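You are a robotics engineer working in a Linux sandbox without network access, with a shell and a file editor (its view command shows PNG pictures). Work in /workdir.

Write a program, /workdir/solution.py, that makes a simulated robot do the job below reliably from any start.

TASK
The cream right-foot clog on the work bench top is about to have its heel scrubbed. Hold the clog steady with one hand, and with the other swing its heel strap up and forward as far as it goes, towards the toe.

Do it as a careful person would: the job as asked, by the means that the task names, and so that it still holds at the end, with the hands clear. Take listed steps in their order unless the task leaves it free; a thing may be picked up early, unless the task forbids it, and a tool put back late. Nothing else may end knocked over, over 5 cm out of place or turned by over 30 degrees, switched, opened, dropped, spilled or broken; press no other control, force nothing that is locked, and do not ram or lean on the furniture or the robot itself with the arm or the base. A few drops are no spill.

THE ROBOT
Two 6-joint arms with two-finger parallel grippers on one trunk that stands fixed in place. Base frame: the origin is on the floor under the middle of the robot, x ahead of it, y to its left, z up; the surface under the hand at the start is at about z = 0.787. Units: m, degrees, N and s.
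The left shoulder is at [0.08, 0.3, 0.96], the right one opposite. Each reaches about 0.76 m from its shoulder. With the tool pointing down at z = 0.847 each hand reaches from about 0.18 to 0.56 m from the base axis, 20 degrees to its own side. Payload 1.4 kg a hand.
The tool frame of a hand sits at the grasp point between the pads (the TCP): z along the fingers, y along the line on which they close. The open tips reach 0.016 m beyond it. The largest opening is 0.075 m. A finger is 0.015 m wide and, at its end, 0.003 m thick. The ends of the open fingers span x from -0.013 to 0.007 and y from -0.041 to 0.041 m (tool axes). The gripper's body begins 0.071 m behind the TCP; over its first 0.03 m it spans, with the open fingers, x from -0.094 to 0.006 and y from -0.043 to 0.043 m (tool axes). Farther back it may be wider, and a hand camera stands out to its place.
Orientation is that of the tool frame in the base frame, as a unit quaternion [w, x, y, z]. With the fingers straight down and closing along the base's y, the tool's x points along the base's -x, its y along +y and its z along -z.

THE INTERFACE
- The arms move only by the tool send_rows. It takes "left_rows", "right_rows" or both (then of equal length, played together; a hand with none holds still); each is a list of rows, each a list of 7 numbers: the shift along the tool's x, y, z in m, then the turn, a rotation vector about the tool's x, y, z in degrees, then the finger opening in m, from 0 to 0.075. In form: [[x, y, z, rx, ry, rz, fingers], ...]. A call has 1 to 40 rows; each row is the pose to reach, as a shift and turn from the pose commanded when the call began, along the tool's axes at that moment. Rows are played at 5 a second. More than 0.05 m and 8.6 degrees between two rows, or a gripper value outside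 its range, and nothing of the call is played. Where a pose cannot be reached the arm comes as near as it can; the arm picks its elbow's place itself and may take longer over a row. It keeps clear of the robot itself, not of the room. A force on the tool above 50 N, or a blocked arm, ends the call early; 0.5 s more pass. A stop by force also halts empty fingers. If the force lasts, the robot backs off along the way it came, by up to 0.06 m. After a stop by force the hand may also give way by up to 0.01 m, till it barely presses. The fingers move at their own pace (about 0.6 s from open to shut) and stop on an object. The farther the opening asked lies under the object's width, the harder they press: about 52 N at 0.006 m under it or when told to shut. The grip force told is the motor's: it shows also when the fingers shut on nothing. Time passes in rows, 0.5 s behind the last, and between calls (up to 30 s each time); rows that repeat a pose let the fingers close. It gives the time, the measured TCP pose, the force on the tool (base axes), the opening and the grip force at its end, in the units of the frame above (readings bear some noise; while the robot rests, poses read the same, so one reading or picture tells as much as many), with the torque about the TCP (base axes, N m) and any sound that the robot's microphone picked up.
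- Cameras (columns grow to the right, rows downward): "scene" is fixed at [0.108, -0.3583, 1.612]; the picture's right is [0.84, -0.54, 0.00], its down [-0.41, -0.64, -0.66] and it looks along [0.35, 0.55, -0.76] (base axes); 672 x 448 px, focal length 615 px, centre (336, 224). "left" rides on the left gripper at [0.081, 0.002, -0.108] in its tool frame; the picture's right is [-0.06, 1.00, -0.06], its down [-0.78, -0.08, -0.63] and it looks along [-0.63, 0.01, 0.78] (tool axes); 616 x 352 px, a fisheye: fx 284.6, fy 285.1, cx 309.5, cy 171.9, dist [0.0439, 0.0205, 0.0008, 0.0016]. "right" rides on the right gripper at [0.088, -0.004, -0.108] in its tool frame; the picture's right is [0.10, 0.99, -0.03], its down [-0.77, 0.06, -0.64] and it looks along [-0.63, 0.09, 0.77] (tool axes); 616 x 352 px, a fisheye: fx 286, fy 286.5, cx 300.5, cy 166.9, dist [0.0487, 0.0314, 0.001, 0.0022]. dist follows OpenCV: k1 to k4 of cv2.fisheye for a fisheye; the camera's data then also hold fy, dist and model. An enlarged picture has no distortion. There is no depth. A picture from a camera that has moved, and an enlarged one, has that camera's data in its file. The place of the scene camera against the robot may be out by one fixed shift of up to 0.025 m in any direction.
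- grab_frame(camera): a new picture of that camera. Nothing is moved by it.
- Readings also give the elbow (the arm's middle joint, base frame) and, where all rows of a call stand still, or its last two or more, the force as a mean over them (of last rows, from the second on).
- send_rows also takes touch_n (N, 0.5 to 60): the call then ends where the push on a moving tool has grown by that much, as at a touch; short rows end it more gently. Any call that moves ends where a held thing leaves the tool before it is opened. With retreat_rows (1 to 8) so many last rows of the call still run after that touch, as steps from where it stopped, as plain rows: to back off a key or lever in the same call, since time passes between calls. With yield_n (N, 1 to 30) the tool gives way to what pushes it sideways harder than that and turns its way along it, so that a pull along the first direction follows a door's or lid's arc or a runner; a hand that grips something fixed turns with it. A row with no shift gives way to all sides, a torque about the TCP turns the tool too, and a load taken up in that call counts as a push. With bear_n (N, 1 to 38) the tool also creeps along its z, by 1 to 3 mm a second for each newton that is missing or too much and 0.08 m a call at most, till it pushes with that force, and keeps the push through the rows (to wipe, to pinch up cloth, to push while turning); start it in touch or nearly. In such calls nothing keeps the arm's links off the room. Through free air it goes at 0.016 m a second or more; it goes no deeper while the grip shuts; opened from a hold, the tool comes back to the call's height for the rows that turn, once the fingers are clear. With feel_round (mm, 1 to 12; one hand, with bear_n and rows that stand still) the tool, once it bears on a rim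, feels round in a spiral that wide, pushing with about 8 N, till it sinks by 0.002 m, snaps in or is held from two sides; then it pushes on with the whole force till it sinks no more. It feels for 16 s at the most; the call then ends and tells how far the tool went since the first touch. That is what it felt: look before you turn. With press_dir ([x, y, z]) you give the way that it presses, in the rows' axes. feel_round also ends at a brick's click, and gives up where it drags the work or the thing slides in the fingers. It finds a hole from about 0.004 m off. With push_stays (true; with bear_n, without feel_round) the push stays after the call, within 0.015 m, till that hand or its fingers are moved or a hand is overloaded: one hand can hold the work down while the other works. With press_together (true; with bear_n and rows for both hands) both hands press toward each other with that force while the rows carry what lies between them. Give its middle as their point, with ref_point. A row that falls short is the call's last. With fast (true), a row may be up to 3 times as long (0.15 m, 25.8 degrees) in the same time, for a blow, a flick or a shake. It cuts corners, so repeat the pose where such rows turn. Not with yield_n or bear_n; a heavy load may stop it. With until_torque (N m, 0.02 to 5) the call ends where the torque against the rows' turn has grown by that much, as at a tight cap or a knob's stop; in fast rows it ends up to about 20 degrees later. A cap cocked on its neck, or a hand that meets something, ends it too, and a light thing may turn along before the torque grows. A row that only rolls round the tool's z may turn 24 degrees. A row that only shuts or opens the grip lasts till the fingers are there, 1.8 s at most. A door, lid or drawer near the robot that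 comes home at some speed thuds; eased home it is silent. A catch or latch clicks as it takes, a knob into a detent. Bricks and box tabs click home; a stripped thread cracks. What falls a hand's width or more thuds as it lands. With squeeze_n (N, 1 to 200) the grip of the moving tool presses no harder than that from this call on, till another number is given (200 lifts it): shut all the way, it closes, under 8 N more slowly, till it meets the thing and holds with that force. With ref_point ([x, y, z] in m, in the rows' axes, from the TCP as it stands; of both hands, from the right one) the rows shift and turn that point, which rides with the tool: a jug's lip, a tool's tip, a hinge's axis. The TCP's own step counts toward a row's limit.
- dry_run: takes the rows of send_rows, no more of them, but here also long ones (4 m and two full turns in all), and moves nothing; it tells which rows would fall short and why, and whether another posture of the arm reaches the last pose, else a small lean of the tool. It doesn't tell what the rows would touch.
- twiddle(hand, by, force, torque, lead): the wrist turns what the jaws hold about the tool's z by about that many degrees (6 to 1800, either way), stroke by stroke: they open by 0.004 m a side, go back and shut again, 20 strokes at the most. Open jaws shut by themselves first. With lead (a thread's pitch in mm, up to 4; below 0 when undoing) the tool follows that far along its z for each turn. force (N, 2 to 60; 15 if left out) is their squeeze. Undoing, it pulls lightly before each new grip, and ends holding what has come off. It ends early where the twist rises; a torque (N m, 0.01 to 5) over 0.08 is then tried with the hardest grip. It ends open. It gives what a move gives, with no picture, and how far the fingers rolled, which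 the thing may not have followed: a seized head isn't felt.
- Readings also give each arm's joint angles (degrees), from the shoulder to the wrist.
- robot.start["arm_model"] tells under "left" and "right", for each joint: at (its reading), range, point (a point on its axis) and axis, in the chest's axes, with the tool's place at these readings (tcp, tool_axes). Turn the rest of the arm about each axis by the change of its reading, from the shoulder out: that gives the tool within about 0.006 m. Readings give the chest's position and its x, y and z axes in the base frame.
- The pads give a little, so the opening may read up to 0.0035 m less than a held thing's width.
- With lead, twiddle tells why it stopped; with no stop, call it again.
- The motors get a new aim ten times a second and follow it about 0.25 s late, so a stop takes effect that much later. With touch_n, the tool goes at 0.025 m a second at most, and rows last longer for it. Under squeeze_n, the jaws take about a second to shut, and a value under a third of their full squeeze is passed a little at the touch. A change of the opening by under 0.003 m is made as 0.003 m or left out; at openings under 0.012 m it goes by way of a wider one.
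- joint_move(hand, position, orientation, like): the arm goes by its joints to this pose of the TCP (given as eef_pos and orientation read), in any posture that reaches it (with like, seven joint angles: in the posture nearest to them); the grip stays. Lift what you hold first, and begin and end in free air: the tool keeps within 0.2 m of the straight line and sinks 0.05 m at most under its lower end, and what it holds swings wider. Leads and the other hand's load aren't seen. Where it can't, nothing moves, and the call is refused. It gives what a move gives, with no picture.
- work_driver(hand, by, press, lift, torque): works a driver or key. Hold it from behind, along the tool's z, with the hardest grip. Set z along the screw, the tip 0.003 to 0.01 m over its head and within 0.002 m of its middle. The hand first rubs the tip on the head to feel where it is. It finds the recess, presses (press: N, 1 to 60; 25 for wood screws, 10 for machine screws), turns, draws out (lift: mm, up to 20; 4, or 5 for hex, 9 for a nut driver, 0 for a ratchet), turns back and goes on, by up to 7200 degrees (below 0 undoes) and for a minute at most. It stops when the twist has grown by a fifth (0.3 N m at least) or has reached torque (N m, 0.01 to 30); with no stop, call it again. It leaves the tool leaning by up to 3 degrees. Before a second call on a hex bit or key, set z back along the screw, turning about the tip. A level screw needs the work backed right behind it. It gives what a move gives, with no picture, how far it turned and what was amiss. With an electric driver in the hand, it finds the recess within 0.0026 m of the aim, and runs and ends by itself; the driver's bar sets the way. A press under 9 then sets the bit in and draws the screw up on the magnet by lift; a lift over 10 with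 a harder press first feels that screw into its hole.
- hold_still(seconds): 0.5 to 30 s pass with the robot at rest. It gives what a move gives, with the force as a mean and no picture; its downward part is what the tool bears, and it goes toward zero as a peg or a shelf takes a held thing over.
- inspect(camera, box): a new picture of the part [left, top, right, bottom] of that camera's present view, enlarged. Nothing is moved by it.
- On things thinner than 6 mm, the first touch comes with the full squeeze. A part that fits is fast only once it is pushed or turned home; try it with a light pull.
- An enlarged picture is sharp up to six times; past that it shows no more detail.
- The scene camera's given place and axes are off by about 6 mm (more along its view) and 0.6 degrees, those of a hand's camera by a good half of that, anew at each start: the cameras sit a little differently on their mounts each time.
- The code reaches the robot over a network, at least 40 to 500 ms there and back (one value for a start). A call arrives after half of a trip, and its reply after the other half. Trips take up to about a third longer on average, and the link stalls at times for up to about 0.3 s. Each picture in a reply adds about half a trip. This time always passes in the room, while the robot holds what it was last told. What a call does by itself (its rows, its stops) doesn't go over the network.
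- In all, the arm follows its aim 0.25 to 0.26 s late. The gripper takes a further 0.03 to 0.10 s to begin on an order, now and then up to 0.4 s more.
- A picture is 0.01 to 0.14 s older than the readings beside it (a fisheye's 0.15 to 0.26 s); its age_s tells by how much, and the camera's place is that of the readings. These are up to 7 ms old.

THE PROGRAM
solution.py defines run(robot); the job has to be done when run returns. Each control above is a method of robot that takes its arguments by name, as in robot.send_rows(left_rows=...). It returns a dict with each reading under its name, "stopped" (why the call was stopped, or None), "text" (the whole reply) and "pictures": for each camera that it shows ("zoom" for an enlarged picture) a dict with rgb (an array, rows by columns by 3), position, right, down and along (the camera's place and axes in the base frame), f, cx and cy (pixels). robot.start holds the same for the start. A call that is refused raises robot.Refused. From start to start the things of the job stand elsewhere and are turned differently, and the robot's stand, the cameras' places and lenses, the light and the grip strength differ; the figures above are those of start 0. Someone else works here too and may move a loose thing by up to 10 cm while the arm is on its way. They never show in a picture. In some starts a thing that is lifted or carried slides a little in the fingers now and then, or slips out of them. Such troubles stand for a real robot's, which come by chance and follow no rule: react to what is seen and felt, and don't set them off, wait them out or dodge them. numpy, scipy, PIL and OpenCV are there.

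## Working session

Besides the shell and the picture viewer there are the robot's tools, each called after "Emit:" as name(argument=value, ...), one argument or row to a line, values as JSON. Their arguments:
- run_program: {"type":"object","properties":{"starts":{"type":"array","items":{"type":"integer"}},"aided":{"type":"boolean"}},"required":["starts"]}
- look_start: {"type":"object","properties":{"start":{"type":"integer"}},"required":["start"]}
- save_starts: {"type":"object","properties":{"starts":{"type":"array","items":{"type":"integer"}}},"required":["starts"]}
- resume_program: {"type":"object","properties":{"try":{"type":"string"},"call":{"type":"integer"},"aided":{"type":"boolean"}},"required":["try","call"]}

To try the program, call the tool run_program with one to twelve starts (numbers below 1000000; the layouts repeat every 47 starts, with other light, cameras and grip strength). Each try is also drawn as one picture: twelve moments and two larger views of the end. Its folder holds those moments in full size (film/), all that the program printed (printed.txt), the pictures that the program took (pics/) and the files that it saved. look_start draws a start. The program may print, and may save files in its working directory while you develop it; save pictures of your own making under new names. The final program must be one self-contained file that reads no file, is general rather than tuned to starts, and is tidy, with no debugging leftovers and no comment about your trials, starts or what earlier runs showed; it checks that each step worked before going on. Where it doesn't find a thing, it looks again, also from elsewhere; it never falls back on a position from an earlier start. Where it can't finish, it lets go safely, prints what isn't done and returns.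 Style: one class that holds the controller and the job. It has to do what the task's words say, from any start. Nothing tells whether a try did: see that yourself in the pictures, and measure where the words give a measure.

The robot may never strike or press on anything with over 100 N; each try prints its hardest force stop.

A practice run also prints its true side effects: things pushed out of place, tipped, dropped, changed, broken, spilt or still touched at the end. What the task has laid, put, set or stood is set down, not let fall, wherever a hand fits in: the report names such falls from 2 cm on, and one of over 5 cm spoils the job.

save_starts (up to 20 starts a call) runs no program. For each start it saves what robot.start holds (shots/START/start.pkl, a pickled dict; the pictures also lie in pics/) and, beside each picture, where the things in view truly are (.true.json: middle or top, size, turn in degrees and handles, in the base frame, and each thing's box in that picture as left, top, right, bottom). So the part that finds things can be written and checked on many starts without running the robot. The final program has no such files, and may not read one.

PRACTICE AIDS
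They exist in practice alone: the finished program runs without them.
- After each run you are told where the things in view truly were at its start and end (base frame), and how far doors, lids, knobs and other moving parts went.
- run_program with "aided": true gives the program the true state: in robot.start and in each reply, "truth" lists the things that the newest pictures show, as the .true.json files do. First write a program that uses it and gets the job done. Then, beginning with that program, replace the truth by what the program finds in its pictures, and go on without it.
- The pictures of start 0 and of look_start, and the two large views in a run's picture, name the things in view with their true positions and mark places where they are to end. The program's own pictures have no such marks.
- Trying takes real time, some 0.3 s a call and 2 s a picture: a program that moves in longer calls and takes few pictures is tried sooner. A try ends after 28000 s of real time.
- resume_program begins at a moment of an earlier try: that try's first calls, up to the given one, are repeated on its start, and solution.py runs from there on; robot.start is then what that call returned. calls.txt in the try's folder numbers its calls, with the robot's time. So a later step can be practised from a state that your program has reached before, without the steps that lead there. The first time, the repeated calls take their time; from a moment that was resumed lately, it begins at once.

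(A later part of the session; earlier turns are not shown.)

Emit:
run_program(
  starts=[0,47,94,141,2,49,96,143,12,59,106,153],
  aided=true,
)

```text
start 0: the program ran to its end; ended at 0 s after 2 calls; force stops 0; side effects: none; picture: runs/005_start0/film.png
truly, at the start (base frame, m): clog middle [0.5, 0.026, 0.836], turned -4.0 degrees; right heel strap middle [0.417, 0.029, 0.865], turned to 22.0 degrees (shut 8.0, open 135.0); shoe brush middle [0.815, -0.256, 0.799], turned 31.0 degrees
truly, at the end (base frame, m): clog middle [0.5, 0.026, 0.836], turned -4.0 degrees; right heel strap middle [0.417, 0.029, 0.865], turned to 22.0 degrees (shut 8.0, open 135.0); shoe brush middle [0.815, -0.256, 0.799], turned 31.0 degrees
truly, parts that move: right heel strap turns from 8 (shut) to 135 (open) degrees: 22 at the start, 22 to 22 on the way, 22 at the end
dict_keys(['stopped', 'text', 'time_s', 'left_eef_pos', 'left_orientation', 'left_wrist_force', 'left_moment', 'left_finger_gap', 'left_grip_force', 'left_joint angles', 'left_elbow', 'right_eef_pos', 'right_orientation', 'right_wrist_force', 'right_moment', 'right_finger_gap', 'right_grip_force', 'right_joint angles', 'right_elbow', 'chest position', 'chest axes', 'truth', 'pictures', 'arm_model'])
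[{'name': 'clog', 'centre': [0.5, 0.026, 0.836], 'size': [0.263, 0.104, 0.099], 'yaw': -4.0, 'tilt': 0, 'foot_top_z': [0.787, 0.886]}, {'name': 'right heel strap', 'centre': [0.417, 0.029, 0.865], 'handles': [[0.377, 0.035, 0.881]], 'moves': 'turns', 'axis': [0.07, 1.0, 0.0], 'pivot': [0.475, 0.028, 0.842], 'now': 22.0, 'shut_open': [8.0, 135.0]}, {'name': 'shoe brush', 'centre': [0.815, -0.256, 0.799], 'size': [0.17, 0.026, 0.039], 'yaw': 31.0, 'tilt': 14, 'foot_top_z': [0.76, 0.839]}]
['Refused', 'start']
taken
[{'name': 'clog', 'centre': [0.5, 0.026, 0.836], 'size': [0.263, 0.104, 0.099], 'yaw': -4.0, 'tilt': 0, 'foot_top_z': [0.787, 0.886]}, {'name': 'right heel strap', 'centre': [0.417, 0.029, 0.865], 'handles': [[0.377, 0.035, 0.881]], 'moves': 'turns', 'axis': [0.07, 1.0, 0.0], 'pivot': [0.475, 0.028, 0.842], 'now': 22.0, 'shut_open': [8.0, 135.0]}, {'name': 'shoe brush', 'centre': [0.815, -0.256, 0.799], 'size': [0.17, 0.026, 0.039], 'yaw': 31.0, 'tilt': 14, 'foot_top_z': [0.76, 0.839]}]
[319, 194, 516, 391] 2.27 times; it has an f, cx and cy of its own {'position': array([ 0.108 , -0.3583,  1.612 ]), 'right': array([ 0.8439, -0.5365,  0.    ]), 'down': array([-0.4052, -0.6374, -0.6554]), 'along': array([ 0.3516,  0.5531, -0.7553]), 'f': 1399.6, 'cx': 150.7, 'cy': 68.2, 'age_s': 0.087, 'rgb': (448, 672, 3)}

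start 47: the program ran to its end; ended at 1 s after 2 calls; force stops 0; side effects: none; picture: runs/005_start47/film.png
truly, at the start (base frame, m): clog middle [0.5, 0.026, 0.836], turned -4.0 degrees; right heel strap middle [0.417, 0.029, 0.865], turned to 22.0 degrees (shut 8.0, open 135.0); shoe brush middle [0.815, -0.256, 0.799], turned 31.0 degrees
truly, at the end (base frame, m): clog middle [0.5, 0.026, 0.836], turned -4.0 degrees; right heel strap middle [0.417, 0.029, 0.865], turned to 22.0 degrees (shut 8.0, open 135.0); shoe brush middle [0.815, -0.256, 0.799], turned 31.0 degrees
truly, parts that move: right heel strap turns from 8 (shut) to 135 (open) degrees: 22 at the start, 22 to 22 on the way, 22 at the end
dict_keys(['stopped', 'text', 'time_s', 'left_eef_pos', 'left_orientation', 'left_wrist_force', 'left_moment', 'left_finger_gap', 'left_grip_force', 'left_joint angles', 'left_elbow', 'right_eef_pos', 'right_orientation', 'right_wrist_force', 'right_moment', 'right_finger_gap', 'right_grip_force', 'right_joint angles', 'right_elbow', 'chest position', 'chest axes', 'truth', 'pictures', 'arm_model'])
[{'name': 'clog', 'centre': [0.5, 0.026, 0.836], 'size': [0.263, 0.104, 0.099], 'yaw': -4.0, 'tilt': 0, 'foot_top_z': [0.787, 0.886]}, {'name': 'right heel strap', 'centre': [0.417, 0.029, 0.865], 'handles': [[0.377, 0.035, 0.881]], 'moves': 'turns', 'axis': [0.07, 1.0, 0.0], 'pivot': [0.475, 0.028, 0.842], 'now': 22.0, 'shut_open': [8.0, 135.0]}, {'name': 'shoe brush', 'centre': [0.815, -0.256, 0.799], 'size': [0.17, 0.026, 0.039], 'yaw': 31.0, 'tilt': 14, 'foot_top_z': [0.76, 0.839]}]
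['Refused', 'start']
taken
[{'name': 'clog', 'centre': [0.5, 0.026, 0.836], 'size': [0.263, 0.104, 0.099], 'yaw': -4.0, 'tilt': 0, 'foot_top_z': [0.787, 0.886]}, {'name': 'right heel strap', 'centre': [0.417, 0.029, 0.865], 'handles': [[0.377, 0.035, 0.881]], 'moves': 'turns', 'axis': [0.07, 1.0, 0.0], 'pivot': [0.475, 0.028, 0.842], 'now': 22.0, 'shut_open': [8.0, 135.0]}, {'name': 'shoe brush', 'centre': [0.815, -0.256, 0.799], 'size': [0.17, 0.026, 0.039], 'yaw': 31.0, 'tilt': 14, 'foot_top_z': [0.76, 0.839]}]
[284, 221, 519, 448] 1.97 times; it has an f, cx and cy of its own {'position': array([ 0.8594, -0.4522,  1.3705]), 'right': array([0.7068, 0.7074, 0.    ]), 'down': array([ 0.369 , -0.3687, -0.8532]), 'along': array([-0.6035,  0.6031, -0.5216]), 'f': 1214.6, 'cx': 206.7, 'cy': 5.9, 'age_s': 0.086, 'rgb': (448, 672, 3)}

start 94: the program ran to its end; ended at 1 s after 2 calls; force stops 0; side effects: none; picture: runs/005_start94/film.png
truly, at the start (base frame, m): clog middle [0.5, 0.026, 0.836], turned -4.0 degrees; right heel strap middle [0.417, 0.029, 0.865], turned to 22.0 degrees (shut 8.0, open 135.0); brush drawer middle [0.471, 0.499, 0.666], slid to 0.0 (shut 0.0, open 0.358); polish drawer middle [0.47, -0.084, 0.666], slid to 0.0 (shut 0.0, open 0.358); shoe brush middle [0.815, -0.256, 0.799], turned 31.0 degrees
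truly, at the end (base frame, m): clog middle [0.5, 0.026, 0.836], turned -4.0 degrees; right heel strap middle [0.417, 0.029, 0.865], turned to 22.0 degrees (shut 8.0, open 135.0); brush drawer middle [0.471, 0.499, 0.666], slid to 0.0 (shut 0.0, open 0.358); polish drawer middle [0.47, -0.084, 0.666], slid to 0.0 (shut 0.0, open 0.358); shoe brush middle [0.815, -0.256, 0.799], turned 31.0 degrees
truly, parts that move: right heel strap turns from 8 (shut) to 135 (open) degrees: 22 at the start, 22 to 22 on the way, 22 at the end; brush drawer slides from 0 (shut) to 358 (open) mm: 0 at the start, 0 to 0 on the way, 0 at the end; polish drawer slides from 0 (shut) to 358 (open) mm: 0 at the start, 0 to 0 on the way, 0 at the end
dict_keys(['stopped', 'text', 'time_s', 'left_eef_pos', 'left_orientation', 'left_wrist_force', 'left_moment', 'left_finger_gap', 'left_grip_force', 'left_joint angles', 'left_elbow', 'right_eef_pos', 'right_orientation', 'right_wrist_force', 'right_moment', 'right_finger_gap', 'right_grip_force', 'right_joint angles', 'right_elbow', 'chest position', 'chest axes', 'truth', 'pictures', 'arm_model'])
[{'name': 'clog', 'centre': [0.5, 0.026, 0.836], 'size': [0.263, 0.104, 0.099], 'yaw': -4.0, 'tilt': 0, 'foot_top_z': [0.787, 0.886]}, {'name': 'right heel strap', 'centre': [0.417, 0.029, 0.865], 'handles': [[0.377, 0.035, 0.881]], 'moves': 'turns', 'axis': [0.07, 1.0, 0.0], 'pivot': [0.475, 0.028, 0.842], 'now': 22.0, 'shut_open': [8.0, 135.0]}, {'name': 'brush drawer', 'centre': [0.471, 0.499, 0.666], 'handles': [[0.257, 0.5, 0.68]], 'moves': 'slides', 'axis': [-1.0, 0.0, 0.0], 'now': 0.0, 'shut_open': [0.0, 0.358]}, {'name': 'polish drawer', 'centre': [0.47, -0.084, 0.666], 'handles': [[0.255, -0.083, 0.68]], 'moves': 'slides', 'axis': [-1.0,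 0.0, 0.0], 'now': 0.0, 'shut_open': [0.0, 0.358]}, {'name': 'shoe brush', 'centre': [0.815, -0.256, 0.799], 'size': [0.17, 0.026, 0.039], 'yaw': 31.0, 'tilt': 14, 'foot_top_z': [0.76, 0.839]}]
['Refused', 'start']
taken
[{'name': 'clog', 'centre': [0.5, 0.026, 0.836], 'size': [0.263, 0.104, 0.099], 'yaw': -4.0, 'tilt': 0, 'foot_top_z': [0.787, 0.886]}, {'name': 'right heel strap', 'centre': [0.417, 0.029, 0.865], 'handles': [[0.377, 0.035, 0.881]], 'moves': 'turns', 'axis': [0.07, 1.0, 0.0], 'pivot': [0.475, 0.028, 0.842], 'now': 22.0, 'shut_open': [8.0, 135.0]}, {'name': 'brush drawer', 'centre': [0.471, 0.499, 0.666], 'handles': [[0.257, 0.5, 0.68]], 'moves': 'slides', 'axis': [-1.0, 0.0, 0.0], 'now': 0.0, 'shut_open': [0.0, 0.358]}, {'name': 'polish drawer', 'centre': [0.47, -0.084, 0.666], 'handles': [[0.255, -0.083, 0.68]], 'moves': 'slides', 'axis': [-1.0, 0.0, 0.0], 'now': 0.0, 'shut_open': [0.0, 0.358]}, {'name': 'shoe brush', 'centre': [0.815, -0.256, 0.799], 'size': [0.17, 0.026, 0.039], 'yaw': 31.0, 'tilt': 14, 'foot_top_z': [0.76, 0.839]}]
[316, 156, 459, 298] 3.16 times; it has an f, cx and cy of its own {'position': array([-0.0564, -0.589 ,  1.8327]), 'right': array([ 0.8228, -0.5683,  0.    ]), 'down': array([-0.4363, -0.6317, -0.6408]), 'along': array([ 0.3642,  0.5273, -0.7677]), 'f': 1941.7, 'cx': 173.5, 'cy': 214.5, 'age_s': 0.1, 'rgb': (448, 672, 3)}

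start 141: the program ran to its end; ended at 0 s after 2 calls; force stops 0; side effects: none; picture: runs/005_start141/film.png
truly, at the start (base frame, m): clog middle [0.5, 0.026, 0.836], turned -4.0 degrees; right heel strap middle [0.417, 0.029, 0.865], turned to 22.0 degrees (shut 8.0, open 135.0); polish drawer middle [0.47, -0.084, 0.666], slid to 0.0 (shut 0.0, open 0.358); shoe brush middle [0.815, -0.256, 0.799], turned 31.0 degrees
truly, at the end (base frame, m): clog middle [0.5, 0.026, 0.836], turned -4.0 degrees; right heel strap middle [0.417, 0.029, 0.865], turned to 22.0 degrees (shut 8.0, open 135.0); polish drawer middle [0.47, -0.084, 0.666], slid to 0.0 (shut 0.0, open 0.358); shoe brush middle [0.815, -0.256, 0.799], turned 31.0 degrees
truly, parts that move: right heel strap turns from 8 (shut) to 135 (open) degrees: 22 at the start, 22 to 22 on the way, 22 at the end; polish drawer slides from 0 (shut) to 358 (open) mm: 0 at the start, 0 to 0 on the way, 0 at the end
dict_keys(['stopped', 'text', 'time_s', 'left_eef_pos', 'left_orientation', 'left_wrist_force', 'left_moment', 'left_finger_gap', 'left_grip_force', 'left_joint angles', 'left_elbow', 'right_eef_pos', 'right_orientation', 'right_wrist_force', 'right_moment', 'right_finger_gap', 'right_grip_force', 'right_joint angles', 'right_elbow', 'chest position', 'chest axes', 'truth', 'pictures', 'arm_model'])
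[{'name': 'clog', 'centre': [0.5, 0.026, 0.836], 'size': [0.263, 0.104, 0.099], 'yaw': -4.0, 'tilt': 0, 'foot_top_z': [0.787, 0.886]}, {'name': 'right heel strap', 'centre': [0.417, 0.029, 0.865], 'handles': [[0.377, 0.035, 0.881]], 'moves': 'turns', 'axis': [0.07, 1.0, 0.0], 'pivot': [0.475, 0.028, 0.842], 'now': 22.0, 'shut_open': [8.0, 135.0]}, {'name': 'polish drawer', 'centre': [0.47, -0.084, 0.666], 'handles': [[0.255, -0.083, 0.68]], 'moves': 'slides', 'axis': [-1.0, 0.0, 0.0], 'now': 0.0, 'shut_open': [0.0, 0.358]}, {'name': 'shoe brush', 'centre': [0.815, -0.256, 0.799], 'size': [0.17, 0.026, 0.039], 'yaw': 31.0, 'tilt': 14, 'foot_top_z': [0.76, 0.839]}]
['Refused', 'start']
taken
[{'name': 'clog', 'centre': [0.5, 0.026, 0.836], 'size': [0.263, 0.104, 0.099], 'yaw': -4.0, 'tilt': 0, 'foot_top_z': [0.787, 0.886]}, {'name': 'right heel strap', 'centre': [0.417, 0.029, 0.865], 'handles': [[0.377, 0.035, 0.881]], 'moves': 'turns', 'axis': [0.07, 1.0, 0.0], 'pivot': [0.475, 0.028, 0.842], 'now': 22.0, 'shut_open': [8.0, 135.0]}, {'name': 'polish drawer', 'centre': [0.47, -0.084, 0.666], 'handles': [[0.255, -0.083, 0.68]], 'moves': 'slides', 'axis': [-1.0, 0.0, 0.0], 'now': 0.0, 'shut_open': [0.0, 0.358]}, {'name': 'shoe brush', 'centre': [0.815, -0.256, 0.799], 'size': [0.17, 0.026, 0.039], 'yaw': 31.0, 'tilt': 14, 'foot_top_z': [0.76, 0.839]}]
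[135, 181, 335, 382] 2.23 times; it has an f, cx and cy of its own {'position': array([0.0558, 0.3096, 1.6113]), 'right': array([-0.7559, -0.6547,  0.    ]), 'down': array([-0.5125,  0.5918, -0.6222]), 'along': array([ 0.4073, -0.4703, -0.7829]), 'f': 1371.7, 'cx': 561.1, 'cy': 95.8, 'age_s': 0.087, 'rgb': (448, 672, 3)}

start 2: the program ran to its end; ended at 1 s after 2 calls; force stops 0; side effects: none; picture: runs/005_start2/film.png
truly, at the start (base frame, m): clog middle [0.5, 0.025, 0.873], turned 151.0 degrees; right heel strap middle [0.573, -0.014, 0.902], turned to 22.0 degrees (shut 8.0, open 135.0); brush drawer middle [0.572, 0.314, 0.698], slid to 0.0669 (shut 0.0, open 0.358); polish drawer middle [0.578, -0.272, 0.698], slid to 0.0 (shut 0.0, open 0.358)
truly, at the end (base frame, m): clog middle [0.5, 0.025, 0.873], turned 151.0 degrees; right heel strap middle [0.573, -0.014, 0.902], turned to 22.0 degrees (shut 8.0, open 135.0); brush drawer middle [0.572, 0.314, 0.698], slid to 0.0669 (shut 0.0, open 0.358); polish drawer middle [0.578, -0.272, 0.698], slid to 0.0 (shut 0.0, open 0.358)
truly, parts that move: right heel strap turns from 8 (shut) to 135 (open) degrees: 22 at the start, 22 to 22 on the way, 22 at the end; brush drawer slides from 0 (shut) to 358 (open) mm: 66.9 at the start, 66.9 to 66.9 on the way, 66.9 at the end; polish drawer slides from 0 (shut) to 358 (open) mm: 0 at the start, 0 to 0 on the way, 0 at the end
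dict_keys(['stopped', 'text', 'time_s', 'left_eef_pos', 'left_orientation', 'left_wrist_force', 'left_moment', 'left_finger_gap', 'left_grip_force', 'left_joint angles', 'left_elbow', 'right_eef_pos', 'right_orientation', 'right_wrist_force', 'right_moment', 'right_finger_gap', 'right_grip_force', 'right_joint angles', 'right_elbow', 'chest position', 'chest axes', 'truth', 'pictures', 'arm_model'])
[{'name': 'clog', 'centre': [0.5, 0.025, 0.873], 'size': [0.263, 0.104, 0.099], 'yaw': 151.0, 'tilt': 0, 'foot_top_z': [0.824, 0.923]}, {'name': 'right heel strap', 'centre': [0.573, -0.014, 0.902], 'handles': [[0.607, -0.035, 0.918]], 'moves': 'turns', 'axis': [-0.49, -0.87, 0.0], 'pivot': [0.521, 0.012, 0.879], 'now': 22.0, 'shut_open': [8.0, 135.0]}, {'name': 'brush drawer', 'centre': [0.572, 0.314, 0.698], 'handles': [[0.359, 0.337, 0.713]], 'moves': 'slides', 'axis': [-0.99, 0.11, 0.0], 'now': 0.0669, 'shut_open': [0.0, 0.358]}, {'name': 'polish drawer', 'centre': [0.578, -0.272, 0.698], 'handles': [[0.364, -0.25, 0.713]], 'moves': 'slides', 'axis': [-0.99, 0.11, 0.0], 'now': 0.0, 'shut_open': [0.0, 0.358]}]
['Refused', 'start']
taken
[{'name': 'clog', 'centre': [0.5, 0.025, 0.873], 'size': [0.263, 0.104, 0.099], 'yaw': 151.0, 'tilt': 0, 'foot_top_z': [0.824, 0.923]}, {'name': 'right heel strap', 'centre': [0.573, -0.014, 0.902], 'handles': [[0.607, -0.035, 0.918]], 'moves': 'turns', 'axis': [-0.49, -0.87, 0.0], 'pivot': [0.521, 0.012, 0.879], 'now': 22.0, 'shut_open': [8.0, 135.0]}, {'name': 'brush drawer', 'centre': [0.572, 0.314, 0.698], 'handles': [[0.359, 0.337, 0.713]], 'moves': 'slides', 'axis': [-0.99, 0.11, 0.0], 'now': 0.0669, 'shut_open': [0.0, 0.358]}, {'name': 'polish drawer', 'centre': [0.578, -0.272, 0.698], 'handles': [[0.364, -0.25, 0.713]], 'moves': 'slides',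 'axis': [-0.99, 0.11, 0.0], 'now': 0.0, 'shut_open': [0.0, 0.358]}]
[223, 247, 443, 448] 2.23 times; it has an f, cx and cy of its own {'position': array([0.8795, 0.4009, 1.5441]), 'right': array([-0.6998,  0.7143,  0.    ]), 'down': array([ 0.4519,  0.4427, -0.7744]), 'along': array([-0.5532, -0.542 , -0.6327]), 'f': 1371.7, 'cx': 342.7, 'cy': -51.3, 'age_s': 0.093, 'rgb': (448, 672, 3)}

start 49: the program ran to its end; ended at 0 s after 2 calls; force stops 0; side effects: none; picture: runs/005_start49/film.png
truly, at the start (base frame, m): clog middle [0.5, 0.025, 0.873], turned 151.0 degrees; right heel strap middle [0.573, -0.014, 0.902], turned to 22.0 degrees (shut 8.0, open 135.0); brush drawer middle [0.572, 0.314, 0.698], slid to 0.0669 (shut 0.0, open 0.358); polish drawer middle [0.578, -0.272, 0.698], slid to 0.0 (shut 0.0, open 0.358)
truly, at the end (base frame, m): clog middle [0.5, 0.025, 0.873], turned 151.0 degrees; right heel strap middle [0.573, -0.014, 0.902], turned to 22.0 degrees (shut 8.0, open 135.0); brush drawer middle [0.572, 0.314, 0.698], slid to 0.0669 (shut 0.0, open 0.358); polish drawer middle [0.578, -0.272, 0.698], slid to 0.0 (shut 0.0, open 0.358)
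truly, parts that move: right heel strap turns from 8 (shut) to 135 (open) degrees: 22 at the start, 22 to 22 on the way, 22 at the end; brush drawer slides from 0 (shut) to 358 (open) mm: 66.9 at the start, 66.9 to 66.9 on the way, 66.9 at the end; polish drawer slides from 0 (shut) to 358 (open) mm: 0 at the start, 0 to 0 on the way, 0 at the end
dict_keys(['stopped', 'text', 'time_s', 'left_eef_pos', 'left_orientation', 'left_wrist_force', 'left_moment', 'left_finger_gap', 'left_grip_force', 'left_joint angles', 'left_elbow', 'right_eef_pos', 'right_orientation', 'right_wrist_force', 'right_moment', 'right_finger_gap', 'right_grip_force', 'right_joint angles', 'right_elbow', 'chest position', 'chest axes', 'truth', 'pictures', 'arm_model'])
[{'name': 'clog', 'centre': [0.5, 0.025, 0.873], 'size': [0.263, 0.104, 0.099], 'yaw': 151.0, 'tilt': 0, 'foot_top_z': [0.824, 0.923]}, {'name': 'right heel strap', 'centre': [0.573, -0.014, 0.902], 'handles': [[0.607, -0.035, 0.918]], 'moves': 'turns', 'axis': [-0.49, -0.87, 0.0], 'pivot': [0.521, 0.012, 0.879], 'now': 22.0, 'shut_open': [8.0, 135.0]}, {'name': 'brush drawer', 'centre': [0.572, 0.314, 0.698], 'handles': [[0.359, 0.337, 0.713]], 'moves': 'slides', 'axis': [-0.99, 0.11, 0.0], 'now': 0.0669, 'shut_open': [0.0, 0.358]}, {'name': 'polish drawer', 'centre': [0.578, -0.272, 0.698], 'handles': [[0.364, -0.25, 0.713]], 'moves': 'slides', 'axis': [-0.99, 0.11, 0.0], 'now': 0.0, 'shut_open': [0.0, 0.358]}]
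['Refused', 'start']
taken
[{'name': 'clog', 'centre': [0.5, 0.025, 0.873], 'size': [0.263, 0.104, 0.099], 'yaw': 151.0, 'tilt': 0, 'foot_top_z': [0.824, 0.923]}, {'name': 'right heel strap', 'centre': [0.573, -0.014, 0.902], 'handles': [[0.607, -0.035, 0.918]], 'moves': 'turns', 'axis': [-0.49, -0.87, 0.0], 'pivot': [0.521, 0.012, 0.879], 'now': 22.0, 'shut_open': [8.0, 135.0]}, {'name': 'brush drawer', 'centre': [0.572, 0.314, 0.698], 'handles': [[0.359, 0.337, 0.713]], 'moves': 'slides', 'axis': [-0.99, 0.11, 0.0], 'now': 0.0669, 'shut_open': [0.0, 0.358]}, {'name': 'polish drawer', 'centre': [0.578, -0.272, 0.698], 'handles': [[0.364, -0.25, 0.713]], 'moves': 'slides', 'axis': [-0.99, 0.11, 0.0], 'now': 0.0, 'shut_open': [0.0, 0.358]}]
[298, 186, 512, 400] 2.09 times; it has an f, cx and cy of its own {'position': array([ 0.7855, -0.5889,  1.4207]), 'right': array([0.837 , 0.5472, 0.    ]), 'down': array([ 0.2965, -0.4535, -0.8405]), 'along': array([-0.4599,  0.7035, -0.5419]), 'f': 1284.4, 'cx': 191.6, 'cy': 79.6, 'age_s': 0.138, 'rgb': (448, 672, 3)}

start 96: the program ran to its end; ended at 1 s after 2 calls; force stops 0; side effects: none; picture: runs/005_start96/film.png
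truly, at the start (base frame, m): clog middle [0.5, 0.025, 0.873], turned 151.0 degrees; right heel strap middle [0.573, -0.014, 0.902], turned to 22.0 degrees (shut 8.0, open 135.0); brush drawer middle [0.572, 0.314, 0.698], slid to 0.0669 (shut 0.0, open 0.358); polish drawer middle [0.578, -0.272, 0.698], slid to 0.0 (shut 0.0, open 0.358)
truly, at the end (base frame, m): clog middle [0.5, 0.025, 0.873], turned 151.0 degrees; right heel strap middle [0.573, -0.014, 0.902], turned to 22.0 degrees (shut 8.0, open 135.0); brush drawer middle [0.572, 0.314, 0.698], slid to 0.0669 (shut 0.0, open 0.358); polish drawer middle [0.578, -0.272, 0.698], slid to 0.0 (shut 0.0, open 0.358)
truly, parts that move: right heel strap turns from 8 (shut) to 135 (open) degrees: 22 at the start, 22 to 22 on the way, 22 at the end; brush drawer slides from 0 (shut) to 358 (open) mm: 66.9 at the start, 66.9 to 66.9 on the way, 66.9 at the end; polish drawer slides from 0 (shut) to 358 (open) mm: 0 at the start, 0 to 0 on the way, 0 at the end
dict_keys(['stopped', 'text', 'time_s', 'left_eef_pos', 'left_orientation', 'left_wrist_force', 'left_moment', 'left_finger_gap', 'left_grip_force', 'left_joint angles', 'left_elbow', 'right_eef_pos', 'right_orientation', 'right_wrist_force', 'right_moment', 'right_finger_gap', 'right_grip_force', 'right_joint angles', 'right_elbow', 'chest position', 'chest axes', 'truth', 'pictures', 'arm_model'])
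[{'name': 'clog', 'centre': [0.5, 0.025, 0.873], 'size': [0.263, 0.104, 0.099], 'yaw': 151.0, 'tilt': 0, 'foot_top_z': [0.824, 0.923]}, {'name': 'right heel strap', 'centre': [0.573, -0.014, 0.902], 'handles': [[0.607, -0.035, 0.918]], 'moves': 'turns', 'axis': [-0.49, -0.87, 0.0], 'pivot': [0.521, 0.012, 0.879], 'now': 22.0, 'shut_open': [8.0, 135.0]}, {'name': 'brush drawer', 'centre': [0.572, 0.314, 0.698], 'handles': [[0.359, 0.337, 0.713]], 'moves': 'slides', 'axis': [-0.99, 0.11, 0.0], 'now': 0.0669, 'shut_open': [0.0, 0.358]}, {'name': 'polish drawer', 'centre': [0.578, -0.272, 0.698], 'handles': [[0.364, -0.25, 0.713]], 'moves': 'slides', 'axis': [-0.99, 0.11, 0.0], 'now': 0.0, 'shut_open': [0.0, 0.358]}]
['Refused', 'start']
taken
[{'name': 'clog', 'centre': [0.5, 0.025, 0.873], 'size': [0.263, 0.104, 0.099], 'yaw': 151.0, 'tilt': 0, 'foot_top_z': [0.824, 0.923]}, {'name': 'right heel strap', 'centre': [0.573, -0.014, 0.902], 'handles': [[0.607, -0.035, 0.918]], 'moves': 'turns', 'axis': [-0.49, -0.87, 0.0], 'pivot': [0.521, 0.012, 0.879], 'now': 22.0, 'shut_open': [8.0, 135.0]}, {'name': 'brush drawer', 'centre': [0.572, 0.314, 0.698], 'handles': [[0.359, 0.337, 0.713]], 'moves': 'slides', 'axis': [-0.99, 0.11, 0.0], 'now': 0.0669, 'shut_open': [0.0, 0.358]}, {'name': 'polish drawer', 'centre': [0.578, -0.272, 0.698], 'handles': [[0.364, -0.25, 0.713]], 'moves': 'slides', 'axis': [-0.99, 0.11, 0.0], 'now': 0.0, 'shut_open': [0.0, 0.358]}]
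[284, 125, 457, 297] 2.60 times; it has an f, cx and cy of its own {'position': array([ 0.2155, -0.4464,  1.6463]), 'right': array([ 0.908, -0.419,  0.   ]), 'down': array([-0.3474, -0.7529, -0.559 ]), 'along': array([ 0.2342,  0.5076, -0.8292]), 'f': 1420.0, 'cx': 246.1, 'cy': 257.9, 'age_s': 0.026, 'rgb': (448, 672, 3)}

start 143: the program ran to its end; ended at 0 s after 2 calls; force stops 0; side effects: none; picture: runs/005_start143/film.png
truly, at the start (base frame, m): clog middle [0.5, 0.025, 0.873], turned 151.0 degrees; right heel strap middle [0.573, -0.014, 0.902], turned to 22.0 degrees (shut 8.0, open 135.0); brush drawer middle [0.572, 0.314, 0.698], slid to 0.0669 (shut 0.0, open 0.358); polish drawer middle [0.578, -0.272, 0.698], slid to 0.0 (shut 0.0, open 0.358)
truly, at the end (base frame, m): clog middle [0.5, 0.025, 0.873], turned 151.0 degrees; right heel strap middle [0.573, -0.014, 0.902], turned to 22.0 degrees (shut 8.0, open 135.0); brush drawer middle [0.572, 0.314, 0.698], slid to 0.0669 (shut 0.0, open 0.358); polish drawer middle [0.578, -0.272, 0.698], slid to 0.0 (shut 0.0, open 0.358)
truly, parts that move: right heel strap turns from 8 (shut) to 135 (open) degrees: 22 at the start, 22 to 22 on the way, 22 at the end; brush drawer slides from 0 (shut) to 358 (open) mm: 66.9 at the start, 66.9 to 66.9 on the way, 66.9 at the end; polish drawer slides from 0 (shut) to 358 (open) mm: 0 at the start, 0 to 0 on the way, 0 at the end
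dict_keys(['stopped', 'text', 'time_s', 'left_eef_pos', 'left_orientation', 'left_wrist_force', 'left_moment', 'left_finger_gap', 'left_grip_force', 'left_joint angles', 'left_elbow', 'right_eef_pos', 'right_orientation', 'right_wrist_force', 'right_moment', 'right_finger_gap', 'right_grip_force', 'right_joint angles', 'right_elbow', 'chest position', 'chest axes', 'truth', 'pictures', 'arm_model'])
[{'name': 'clog', 'centre': [0.5, 0.025, 0.873], 'size': [0.263, 0.104, 0.099], 'yaw': 151.0, 'tilt': 0, 'foot_top_z': [0.824, 0.923]}, {'name': 'right heel strap', 'centre': [0.573, -0.014, 0.902], 'handles': [[0.607, -0.035, 0.918]], 'moves': 'turns', 'axis': [-0.49, -0.87, 0.0], 'pivot': [0.521, 0.012, 0.879], 'now': 22.0, 'shut_open': [8.0, 135.0]}, {'name': 'brush drawer', 'centre': [0.572, 0.314, 0.698], 'handles': [[0.359, 0.337, 0.713]], 'moves': 'slides', 'axis': [-0.99, 0.11, 0.0], 'now': 0.0669, 'shut_open': [0.0, 0.358]}, {'name': 'polish drawer', 'centre': [0.578, -0.272, 0.698], 'handles': [[0.364, -0.25, 0.713]], 'moves': 'slides', 'axis': [-0.99, 0.11, 0.0], 'now': 0.0, 'shut_open': [0.0, 0.358]}]
['Refused', 'start']
taken
[{'name': 'clog', 'centre': [0.5, 0.025, 0.873], 'size': [0.263, 0.104, 0.099], 'yaw': 151.0, 'tilt': 0, 'foot_top_z': [0.824, 0.923]}, {'name': 'right heel strap', 'centre': [0.573, -0.014, 0.902], 'handles': [[0.607, -0.035, 0.918]], 'moves': 'turns', 'axis': [-0.49, -0.87, 0.0], 'pivot': [0.521, 0.012, 0.879], 'now': 22.0, 'shut_open': [8.0, 135.0]}, {'name': 'brush drawer', 'centre': [0.572, 0.314, 0.698], 'handles': [[0.359, 0.337, 0.713]], 'moves': 'slides', 'axis': [-0.99, 0.11, 0.0], 'now': 0.0669, 'shut_open': [0.0, 0.358]}, {'name': 'polish drawer', 'centre': [0.578, -0.272, 0.698], 'handles': [[0.364, -0.25, 0.713]], 'moves': 'slides',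 'axis': [-0.99, 0.11, 0.0], 'now': 0.0, 'shut_open': [0.0, 0.358]}]
[271, 206, 483, 418] 2.11 times; it has an f, cx and cy of its own {'position': array([ 0.812 , -0.5338,  1.4781]), 'right': array([0.8245, 0.5659, 0.    ]), 'down': array([ 0.3273, -0.4769, -0.8158]), 'along': array([-0.4616,  0.6726, -0.5784]), 'f': 1300.5, 'cx': 249.4, 'cy': 38.0, 'age_s': 0.056, 'rgb': (448, 672, 3)}

start 12: the program ran to its end; ended at 0 s after 2 calls; force stops 0; side effects: none; picture: runs/005_start12/film.png
truly, at the start (base frame, m): clog middle [0.461, 0.111, 0.808], turned 138.0 degrees; right heel strap middle [0.523, 0.058, 0.836], turned to 22.0 degrees (shut 8.0, open 135.0)
truly, at the end (base frame, m): clog middle [0.461, 0.111, 0.808], turned 138.0 degrees; right heel strap middle [0.523, 0.058, 0.836], turned to 22.0 degrees (shut 8.0, open 135.0)
truly, parts that move: right heel strap turns from 8 (shut) to 135 (open) degrees: 22 at the start, 22 to 22 on the way, 22 at the end
dict_keys(['stopped', 'text', 'time_s', 'left_eef_pos', 'left_orientation', 'left_wrist_force', 'left_moment', 'left_finger_gap', 'left_grip_force', 'left_joint angles', 'left_elbow', 'right_eef_pos', 'right_orientation', 'right_wrist_force', 'right_moment', 'right_finger_gap', 'right_grip_force', 'right_joint angles', 'right_elbow', 'chest position', 'chest axes', 'truth', 'pictures', 'arm_model'])
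[{'name': 'clog', 'centre': [0.461, 0.111, 0.808], 'size': [0.257, 0.102, 0.097], 'yaw': 138.0, 'tilt': 0, 'foot_top_z': [0.759, 0.856]}, {'name': 'right heel strap', 'centre': [0.523, 0.058, 0.836], 'handles': [[0.55, 0.03, 0.851]], 'moves': 'turns', 'axis': [-0.67, -0.74, 0.0], 'pivot': [0.479, 0.094, 0.813], 'now': 22.0, 'shut_open': [8.0, 135.0]}]
['Refused', 'start']
taken
[{'name': 'clog', 'centre': [0.461, 0.111, 0.808], 'size': [0.257, 0.102, 0.097], 'yaw': 138.0, 'tilt': 0, 'foot_top_z': [0.759, 0.856]}, {'name': 'right heel strap', 'centre': [0.523, 0.058, 0.836], 'handles': [[0.55, 0.03, 0.851]], 'moves': 'turns', 'axis': [-0.67, -0.74, 0.0], 'pivot': [0.479, 0.094, 0.813], 'now': 22.0, 'shut_open': [8.0, 135.0]}]
[216, 246, 483, 448] 2.22 times; it has an f, cx and cy of its own {'position': array([0.9472, 0.2496, 1.3119]), 'right': array([-0.3041,  0.9526,  0.    ]), 'down': array([ 0.4865,  0.1553, -0.8598]), 'along': array([-0.8191, -0.2614, -0.5107]), 'f': 1364.9, 'cx': 306.1, 'cy': -48.8, 'age_s': 0.106, 'rgb': (448, 672, 3)}

start 59: the program ran to its end; ended at 1 s after 2 calls; force stops 0; side effects: none; picture: runs/005_start59/film.png
truly, at the start (base frame, m): clog middle [0.461, 0.111, 0.808], turned 138.0 degrees; right heel strap middle [0.523, 0.058, 0.836], turned to 22.0 degrees (shut 8.0, open 135.0); polish drawer middle [0.526, -0.23, 0.642], slid to 0.0 (shut 0.0, open 0.35)
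truly, at the end (base frame, m): clog middle [0.461, 0.111, 0.808], turned 138.0 degrees; right heel strap middle [0.523, 0.058, 0.836], turned to 22.0 degrees (shut 8.0, open 135.0); polish drawer middle [0.526, -0.23, 0.642], slid to 0.0 (shut 0.0, open 0.35)
truly, parts that move: right heel strap turns from 8 (shut) to 135 (open) degrees: 22 at the start, 22 to 22 on the way, 22 at the end; polish drawer slides from 0 (shut) to 350 (open) mm: 0 at the start, 0 to 0 on the way, 0 at the end
dict_keys(['stopped', 'text', 'time_s', 'left_eef_pos', 'left_orientation', 'left_wrist_force', 'left_moment', 'left_finger_gap', 'left_grip_force', 'left_joint angles', 'left_elbow', 'right_eef_pos', 'right_orientation', 'right_wrist_force', 'right_moment', 'right_finger_gap', 'right_grip_force', 'right_joint angles', 'right_elbow', 'chest position', 'chest axes', 'truth', 'pictures', 'arm_model'])
[{'name': 'clog', 'centre': [0.461, 0.111, 0.808], 'size': [0.257, 0.102, 0.097], 'yaw': 138.0, 'tilt': 0, 'foot_top_z': [0.759, 0.856]}, {'name': 'right heel strap', 'centre': [0.523, 0.058, 0.836], 'handles': [[0.55, 0.03, 0.851]], 'moves': 'turns', 'axis': [-0.67, -0.74, 0.0], 'pivot': [0.479, 0.094, 0.813], 'now': 22.0, 'shut_open': [8.0, 135.0]}, {'name': 'polish drawer', 'centre': [0.526, -0.23, 0.642], 'handles': [[0.317, -0.213, 0.656]], 'moves': 'slides', 'axis': [-1.0, 0.08, 0.0], 'now': 0.0, 'shut_open': [0.0, 0.35]}]
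['Refused', 'start']
taken
[{'name': 'clog', 'centre': [0.461, 0.111, 0.808], 'size': [0.257, 0.102, 0.097], 'yaw': 138.0, 'tilt': 0, 'foot_top_z': [0.759, 0.856]}, {'name': 'right heel strap', 'centre': [0.523, 0.058, 0.836], 'handles': [[0.55, 0.03, 0.851]], 'moves': 'turns', 'axis': [-0.67, -0.74, 0.0], 'pivot': [0.479, 0.094, 0.813], 'now': 22.0, 'shut_open': [8.0, 135.0]}, {'name': 'polish drawer', 'centre': [0.526, -0.23, 0.642], 'handles': [[0.317, -0.213, 0.656]], 'moves': 'slides', 'axis': [-1.0, 0.08, 0.0], 'now': 0.0, 'shut_open': [0.0, 0.35]}]
[266, 148, 407, 289] 3.18 times; it has an f, cx and cy of its own {'position': array([-0.0221, -0.5663,  1.8224]), 'right': array([ 0.8157, -0.5784,  0.    ]), 'down': array([-0.4501, -0.6347, -0.6281]), 'along': array([ 0.3633,  0.5124, -0.7781]), 'f': 1955.4, 'cx': 334.4, 'cy': 241.5, 'age_s': 0.11, 'rgb': (448, 672, 3)}

start 106: the program ran to its end; ended at 1 s after 2 calls; force stops 0; side effects: none; picture: runs/005_start106/film.png
truly, at the start (base frame, m): clog middle [0.461, 0.111, 0.808], turned 138.0 degrees; right heel strap middle [0.523, 0.058, 0.836], turned to 22.0 degrees (shut 8.0, open 135.0)
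truly, at the end (base frame, m): clog middle [0.461, 0.111, 0.808], turned 138.0 degrees; right heel strap middle [0.523, 0.058, 0.836], turned to 22.0 degrees (shut 8.0, open 135.0)
truly, parts that move: right heel strap turns from 8 (shut) to 135 (open) degrees: 22 at the start, 22 to 22 on the way, 22 at the end
dict_keys(['stopped', 'text', 'time_s', 'left_eef_pos', 'left_orientation', 'left_wrist_force', 'left_moment', 'left_finger_gap', 'left_grip_force', 'left_joint angles', 'left_elbow', 'right_eef_pos', 'right_orientation', 'right_wrist_force', 'right_moment', 'right_finger_gap', 'right_grip_force', 'right_joint angles', 'right_elbow', 'chest position', 'chest axes', 'truth', 'pictures', 'arm_model'])
[{'name': 'clog', 'centre': [0.461, 0.111, 0.808], 'size': [0.257, 0.102, 0.097], 'yaw': 138.0, 'tilt': 0, 'foot_top_z': [0.759, 0.856]}, {'name': 'right heel strap', 'centre': [0.523, 0.058, 0.836], 'handles': [[0.55, 0.03, 0.851]], 'moves': 'turns', 'axis': [-0.67, -0.74, 0.0], 'pivot': [0.479, 0.094, 0.813], 'now': 22.0, 'shut_open': [8.0, 135.0]}]
['Refused', 'start']
taken
[{'name': 'clog', 'centre': [0.461, 0.111, 0.808], 'size': [0.257, 0.102, 0.097], 'yaw': 138.0, 'tilt': 0, 'foot_top_z': [0.759, 0.856]}, {'name': 'right heel strap', 'centre': [0.523, 0.058, 0.836], 'handles': [[0.55, 0.03, 0.851]], 'moves': 'turns', 'axis': [-0.67, -0.74, 0.0], 'pivot': [0.479, 0.094, 0.813], 'now': 22.0, 'shut_open': [8.0, 135.0]}]
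[291, 214, 509, 431] 2.06 times; it has an f, cx and cy of its own {'position': array([ 0.8575, -0.0835,  1.4391]), 'right': array([0.2513, 0.9679, 0.    ]), 'down': array([ 0.688 , -0.1786, -0.7034]), 'along': array([-0.6809,  0.1767, -0.7108]), 'f': 1128.9, 'cx': 203.9, 'cy': 20.6, 'age_s': 0.128, 'rgb': (448, 672, 3)}

start 153: the program ran to its end; ended at 1 s after 2 calls; force stops 0; side effects: none; picture: runs/005_start153/film.png
truly, at the start (base frame, m): clog middle [0.461, 0.111, 0.808], turned 138.0 degrees; right heel strap middle [0.523, 0.058, 0.836], turned to 22.0 degrees (shut 8.0, open 135.0)
truly, at the end (base frame, m): clog middle [0.461, 0.111, 0.808], turned 138.0 degrees; right heel strap middle [0.523, 0.058, 0.836], turned to 22.0 degrees (shut 8.0, open 135.0)
truly, parts that move: right heel strap turns from 8 (shut) to 135 (open) degrees: 22 at the start, 22 to 22 on the way, 22 at the end
dict_keys(['stopped', 'text', 'time_s', 'left_eef_pos', 'left_orientation', 'left_wrist_force', 'left_moment', 'left_finger_gap', 'left_grip_force', 'left_joint angles', 'left_elbow', 'right_eef_pos', 'right_orientation', 'right_wrist_force', 'right_moment', 'right_finger_gap', 'right_grip_force', 'right_joint angles', 'right_elbow', 'chest position', 'chest axes', 'truth', 'pictures', 'arm_model'])
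[{'name': 'clog', 'centre': [0.461, 0.111, 0.808], 'size': [0.257, 0.102, 0.097], 'yaw': 138.0, 'tilt': 0, 'foot_top_z': [0.759, 0.856]}, {'name': 'right heel strap', 'centre': [0.523, 0.058, 0.836], 'handles': [[0.55, 0.03, 0.851]], 'moves': 'turns', 'axis': [-0.67, -0.74, 0.0], 'pivot': [0.479, 0.094, 0.813], 'now': 22.0, 'shut_open': [8.0, 135.0]}]
['Refused', 'start']
taken
[{'name': 'clog', 'centre': [0.461, 0.111, 0.808], 'size': [0.257, 0.102, 0.097], 'yaw': 138.0, 'tilt': 0, 'foot_top_z': [0.759, 0.856]}, {'name': 'right heel strap', 'centre': [0.523, 0.058, 0.836], 'handles': [[0.55, 0.03, 0.851]], 'moves': 'turns', 'axis': [-0.67, -0.74, 0.0], 'pivot': [0.479, 0.094, 0.813], 'now': 22.0, 'shut_open': [8.0, 135.0]}]
[308, 206, 523, 421] 2.08 times; it has an f, cx and cy of its own {'position': array([ 0.814 , -0.1549,  1.4515]), 'right': array([0.3793, 0.9253, 0.    ]), 'down': array([ 0.6769, -0.2775, -0.6817]), 'along': array([-0.6308,  0.2585, -0.7316]), 'f': 1135.8, 'cx': 170.3, 'cy': 37.5, 'age_s': 0.028, 'rgb': (448, 672, 3)}
```

```bash
cd /workdir && ls runs/005_start0 runs/005_start0/* | head -40; python3 -c "
from PIL import Image
import pickle
W=Image.new('RGB',(500*4,448*3))
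for i,s in enumerate([0, 47, 94, 141, 2, 49, 96, 143, 12, 59, 106, 153]):
    r=pickle.load(open(f'runs/005_start{s}/zoom.pkl','rb'))
    W.paste(Image.fromarray(r['pictures']['zoom']['rgb'][:,86:586]),(500*(i%4),448*(i//4)))
W.save('pics/z.png')
"
```

```text
runs/005_start0/calls.txt
runs/005_start0/film.png
runs/005_start0/printed.txt
runs/005_start0/solution.py
runs/005_start0/zoom.pkl

runs/005_start0:
calls.txt
film
film.png
pics
printed.txt
solution.py
zoom.pkl

runs/005_start0/film:
00_0s.png
01_0s.png
02_0s.png
03_0s.png
04_0s.png
05_0s.png
06_0s.png
07_0s.png
08_0s.png
09_0s.png
10_0s.png
11_0s.png

runs/005_start0/pics:
000_left.json
000_left.png
000_right.json
000_right.png
000_scene.json
000_scene.png
001_scene.json
001_scene.png
002_zoom.json
002_zoom.png
```

View /workdir/pics/z.png

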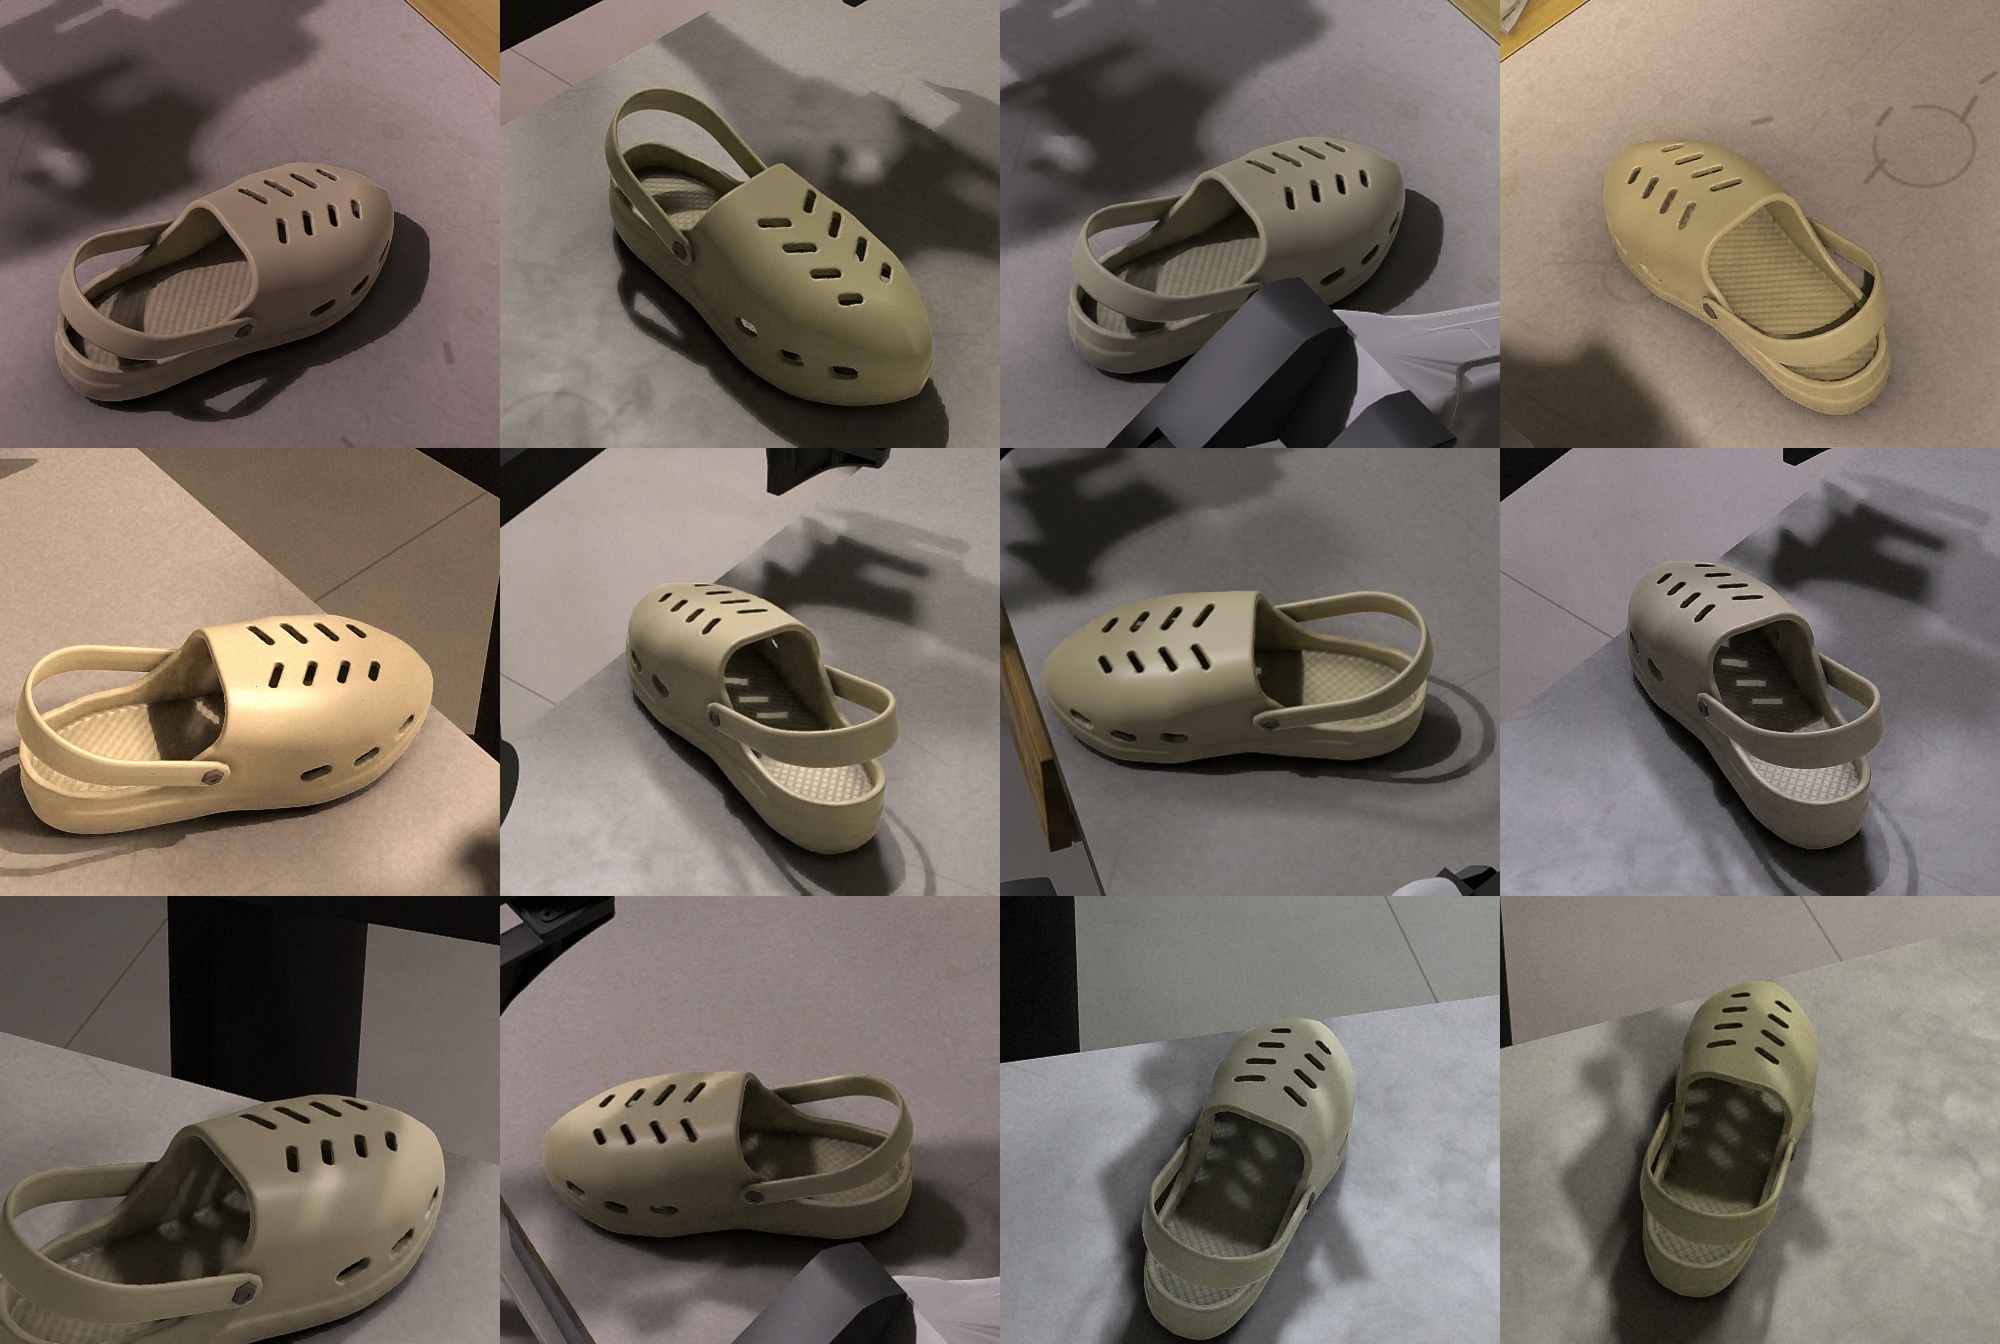

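View /workdir/runs/005_start0/film.png

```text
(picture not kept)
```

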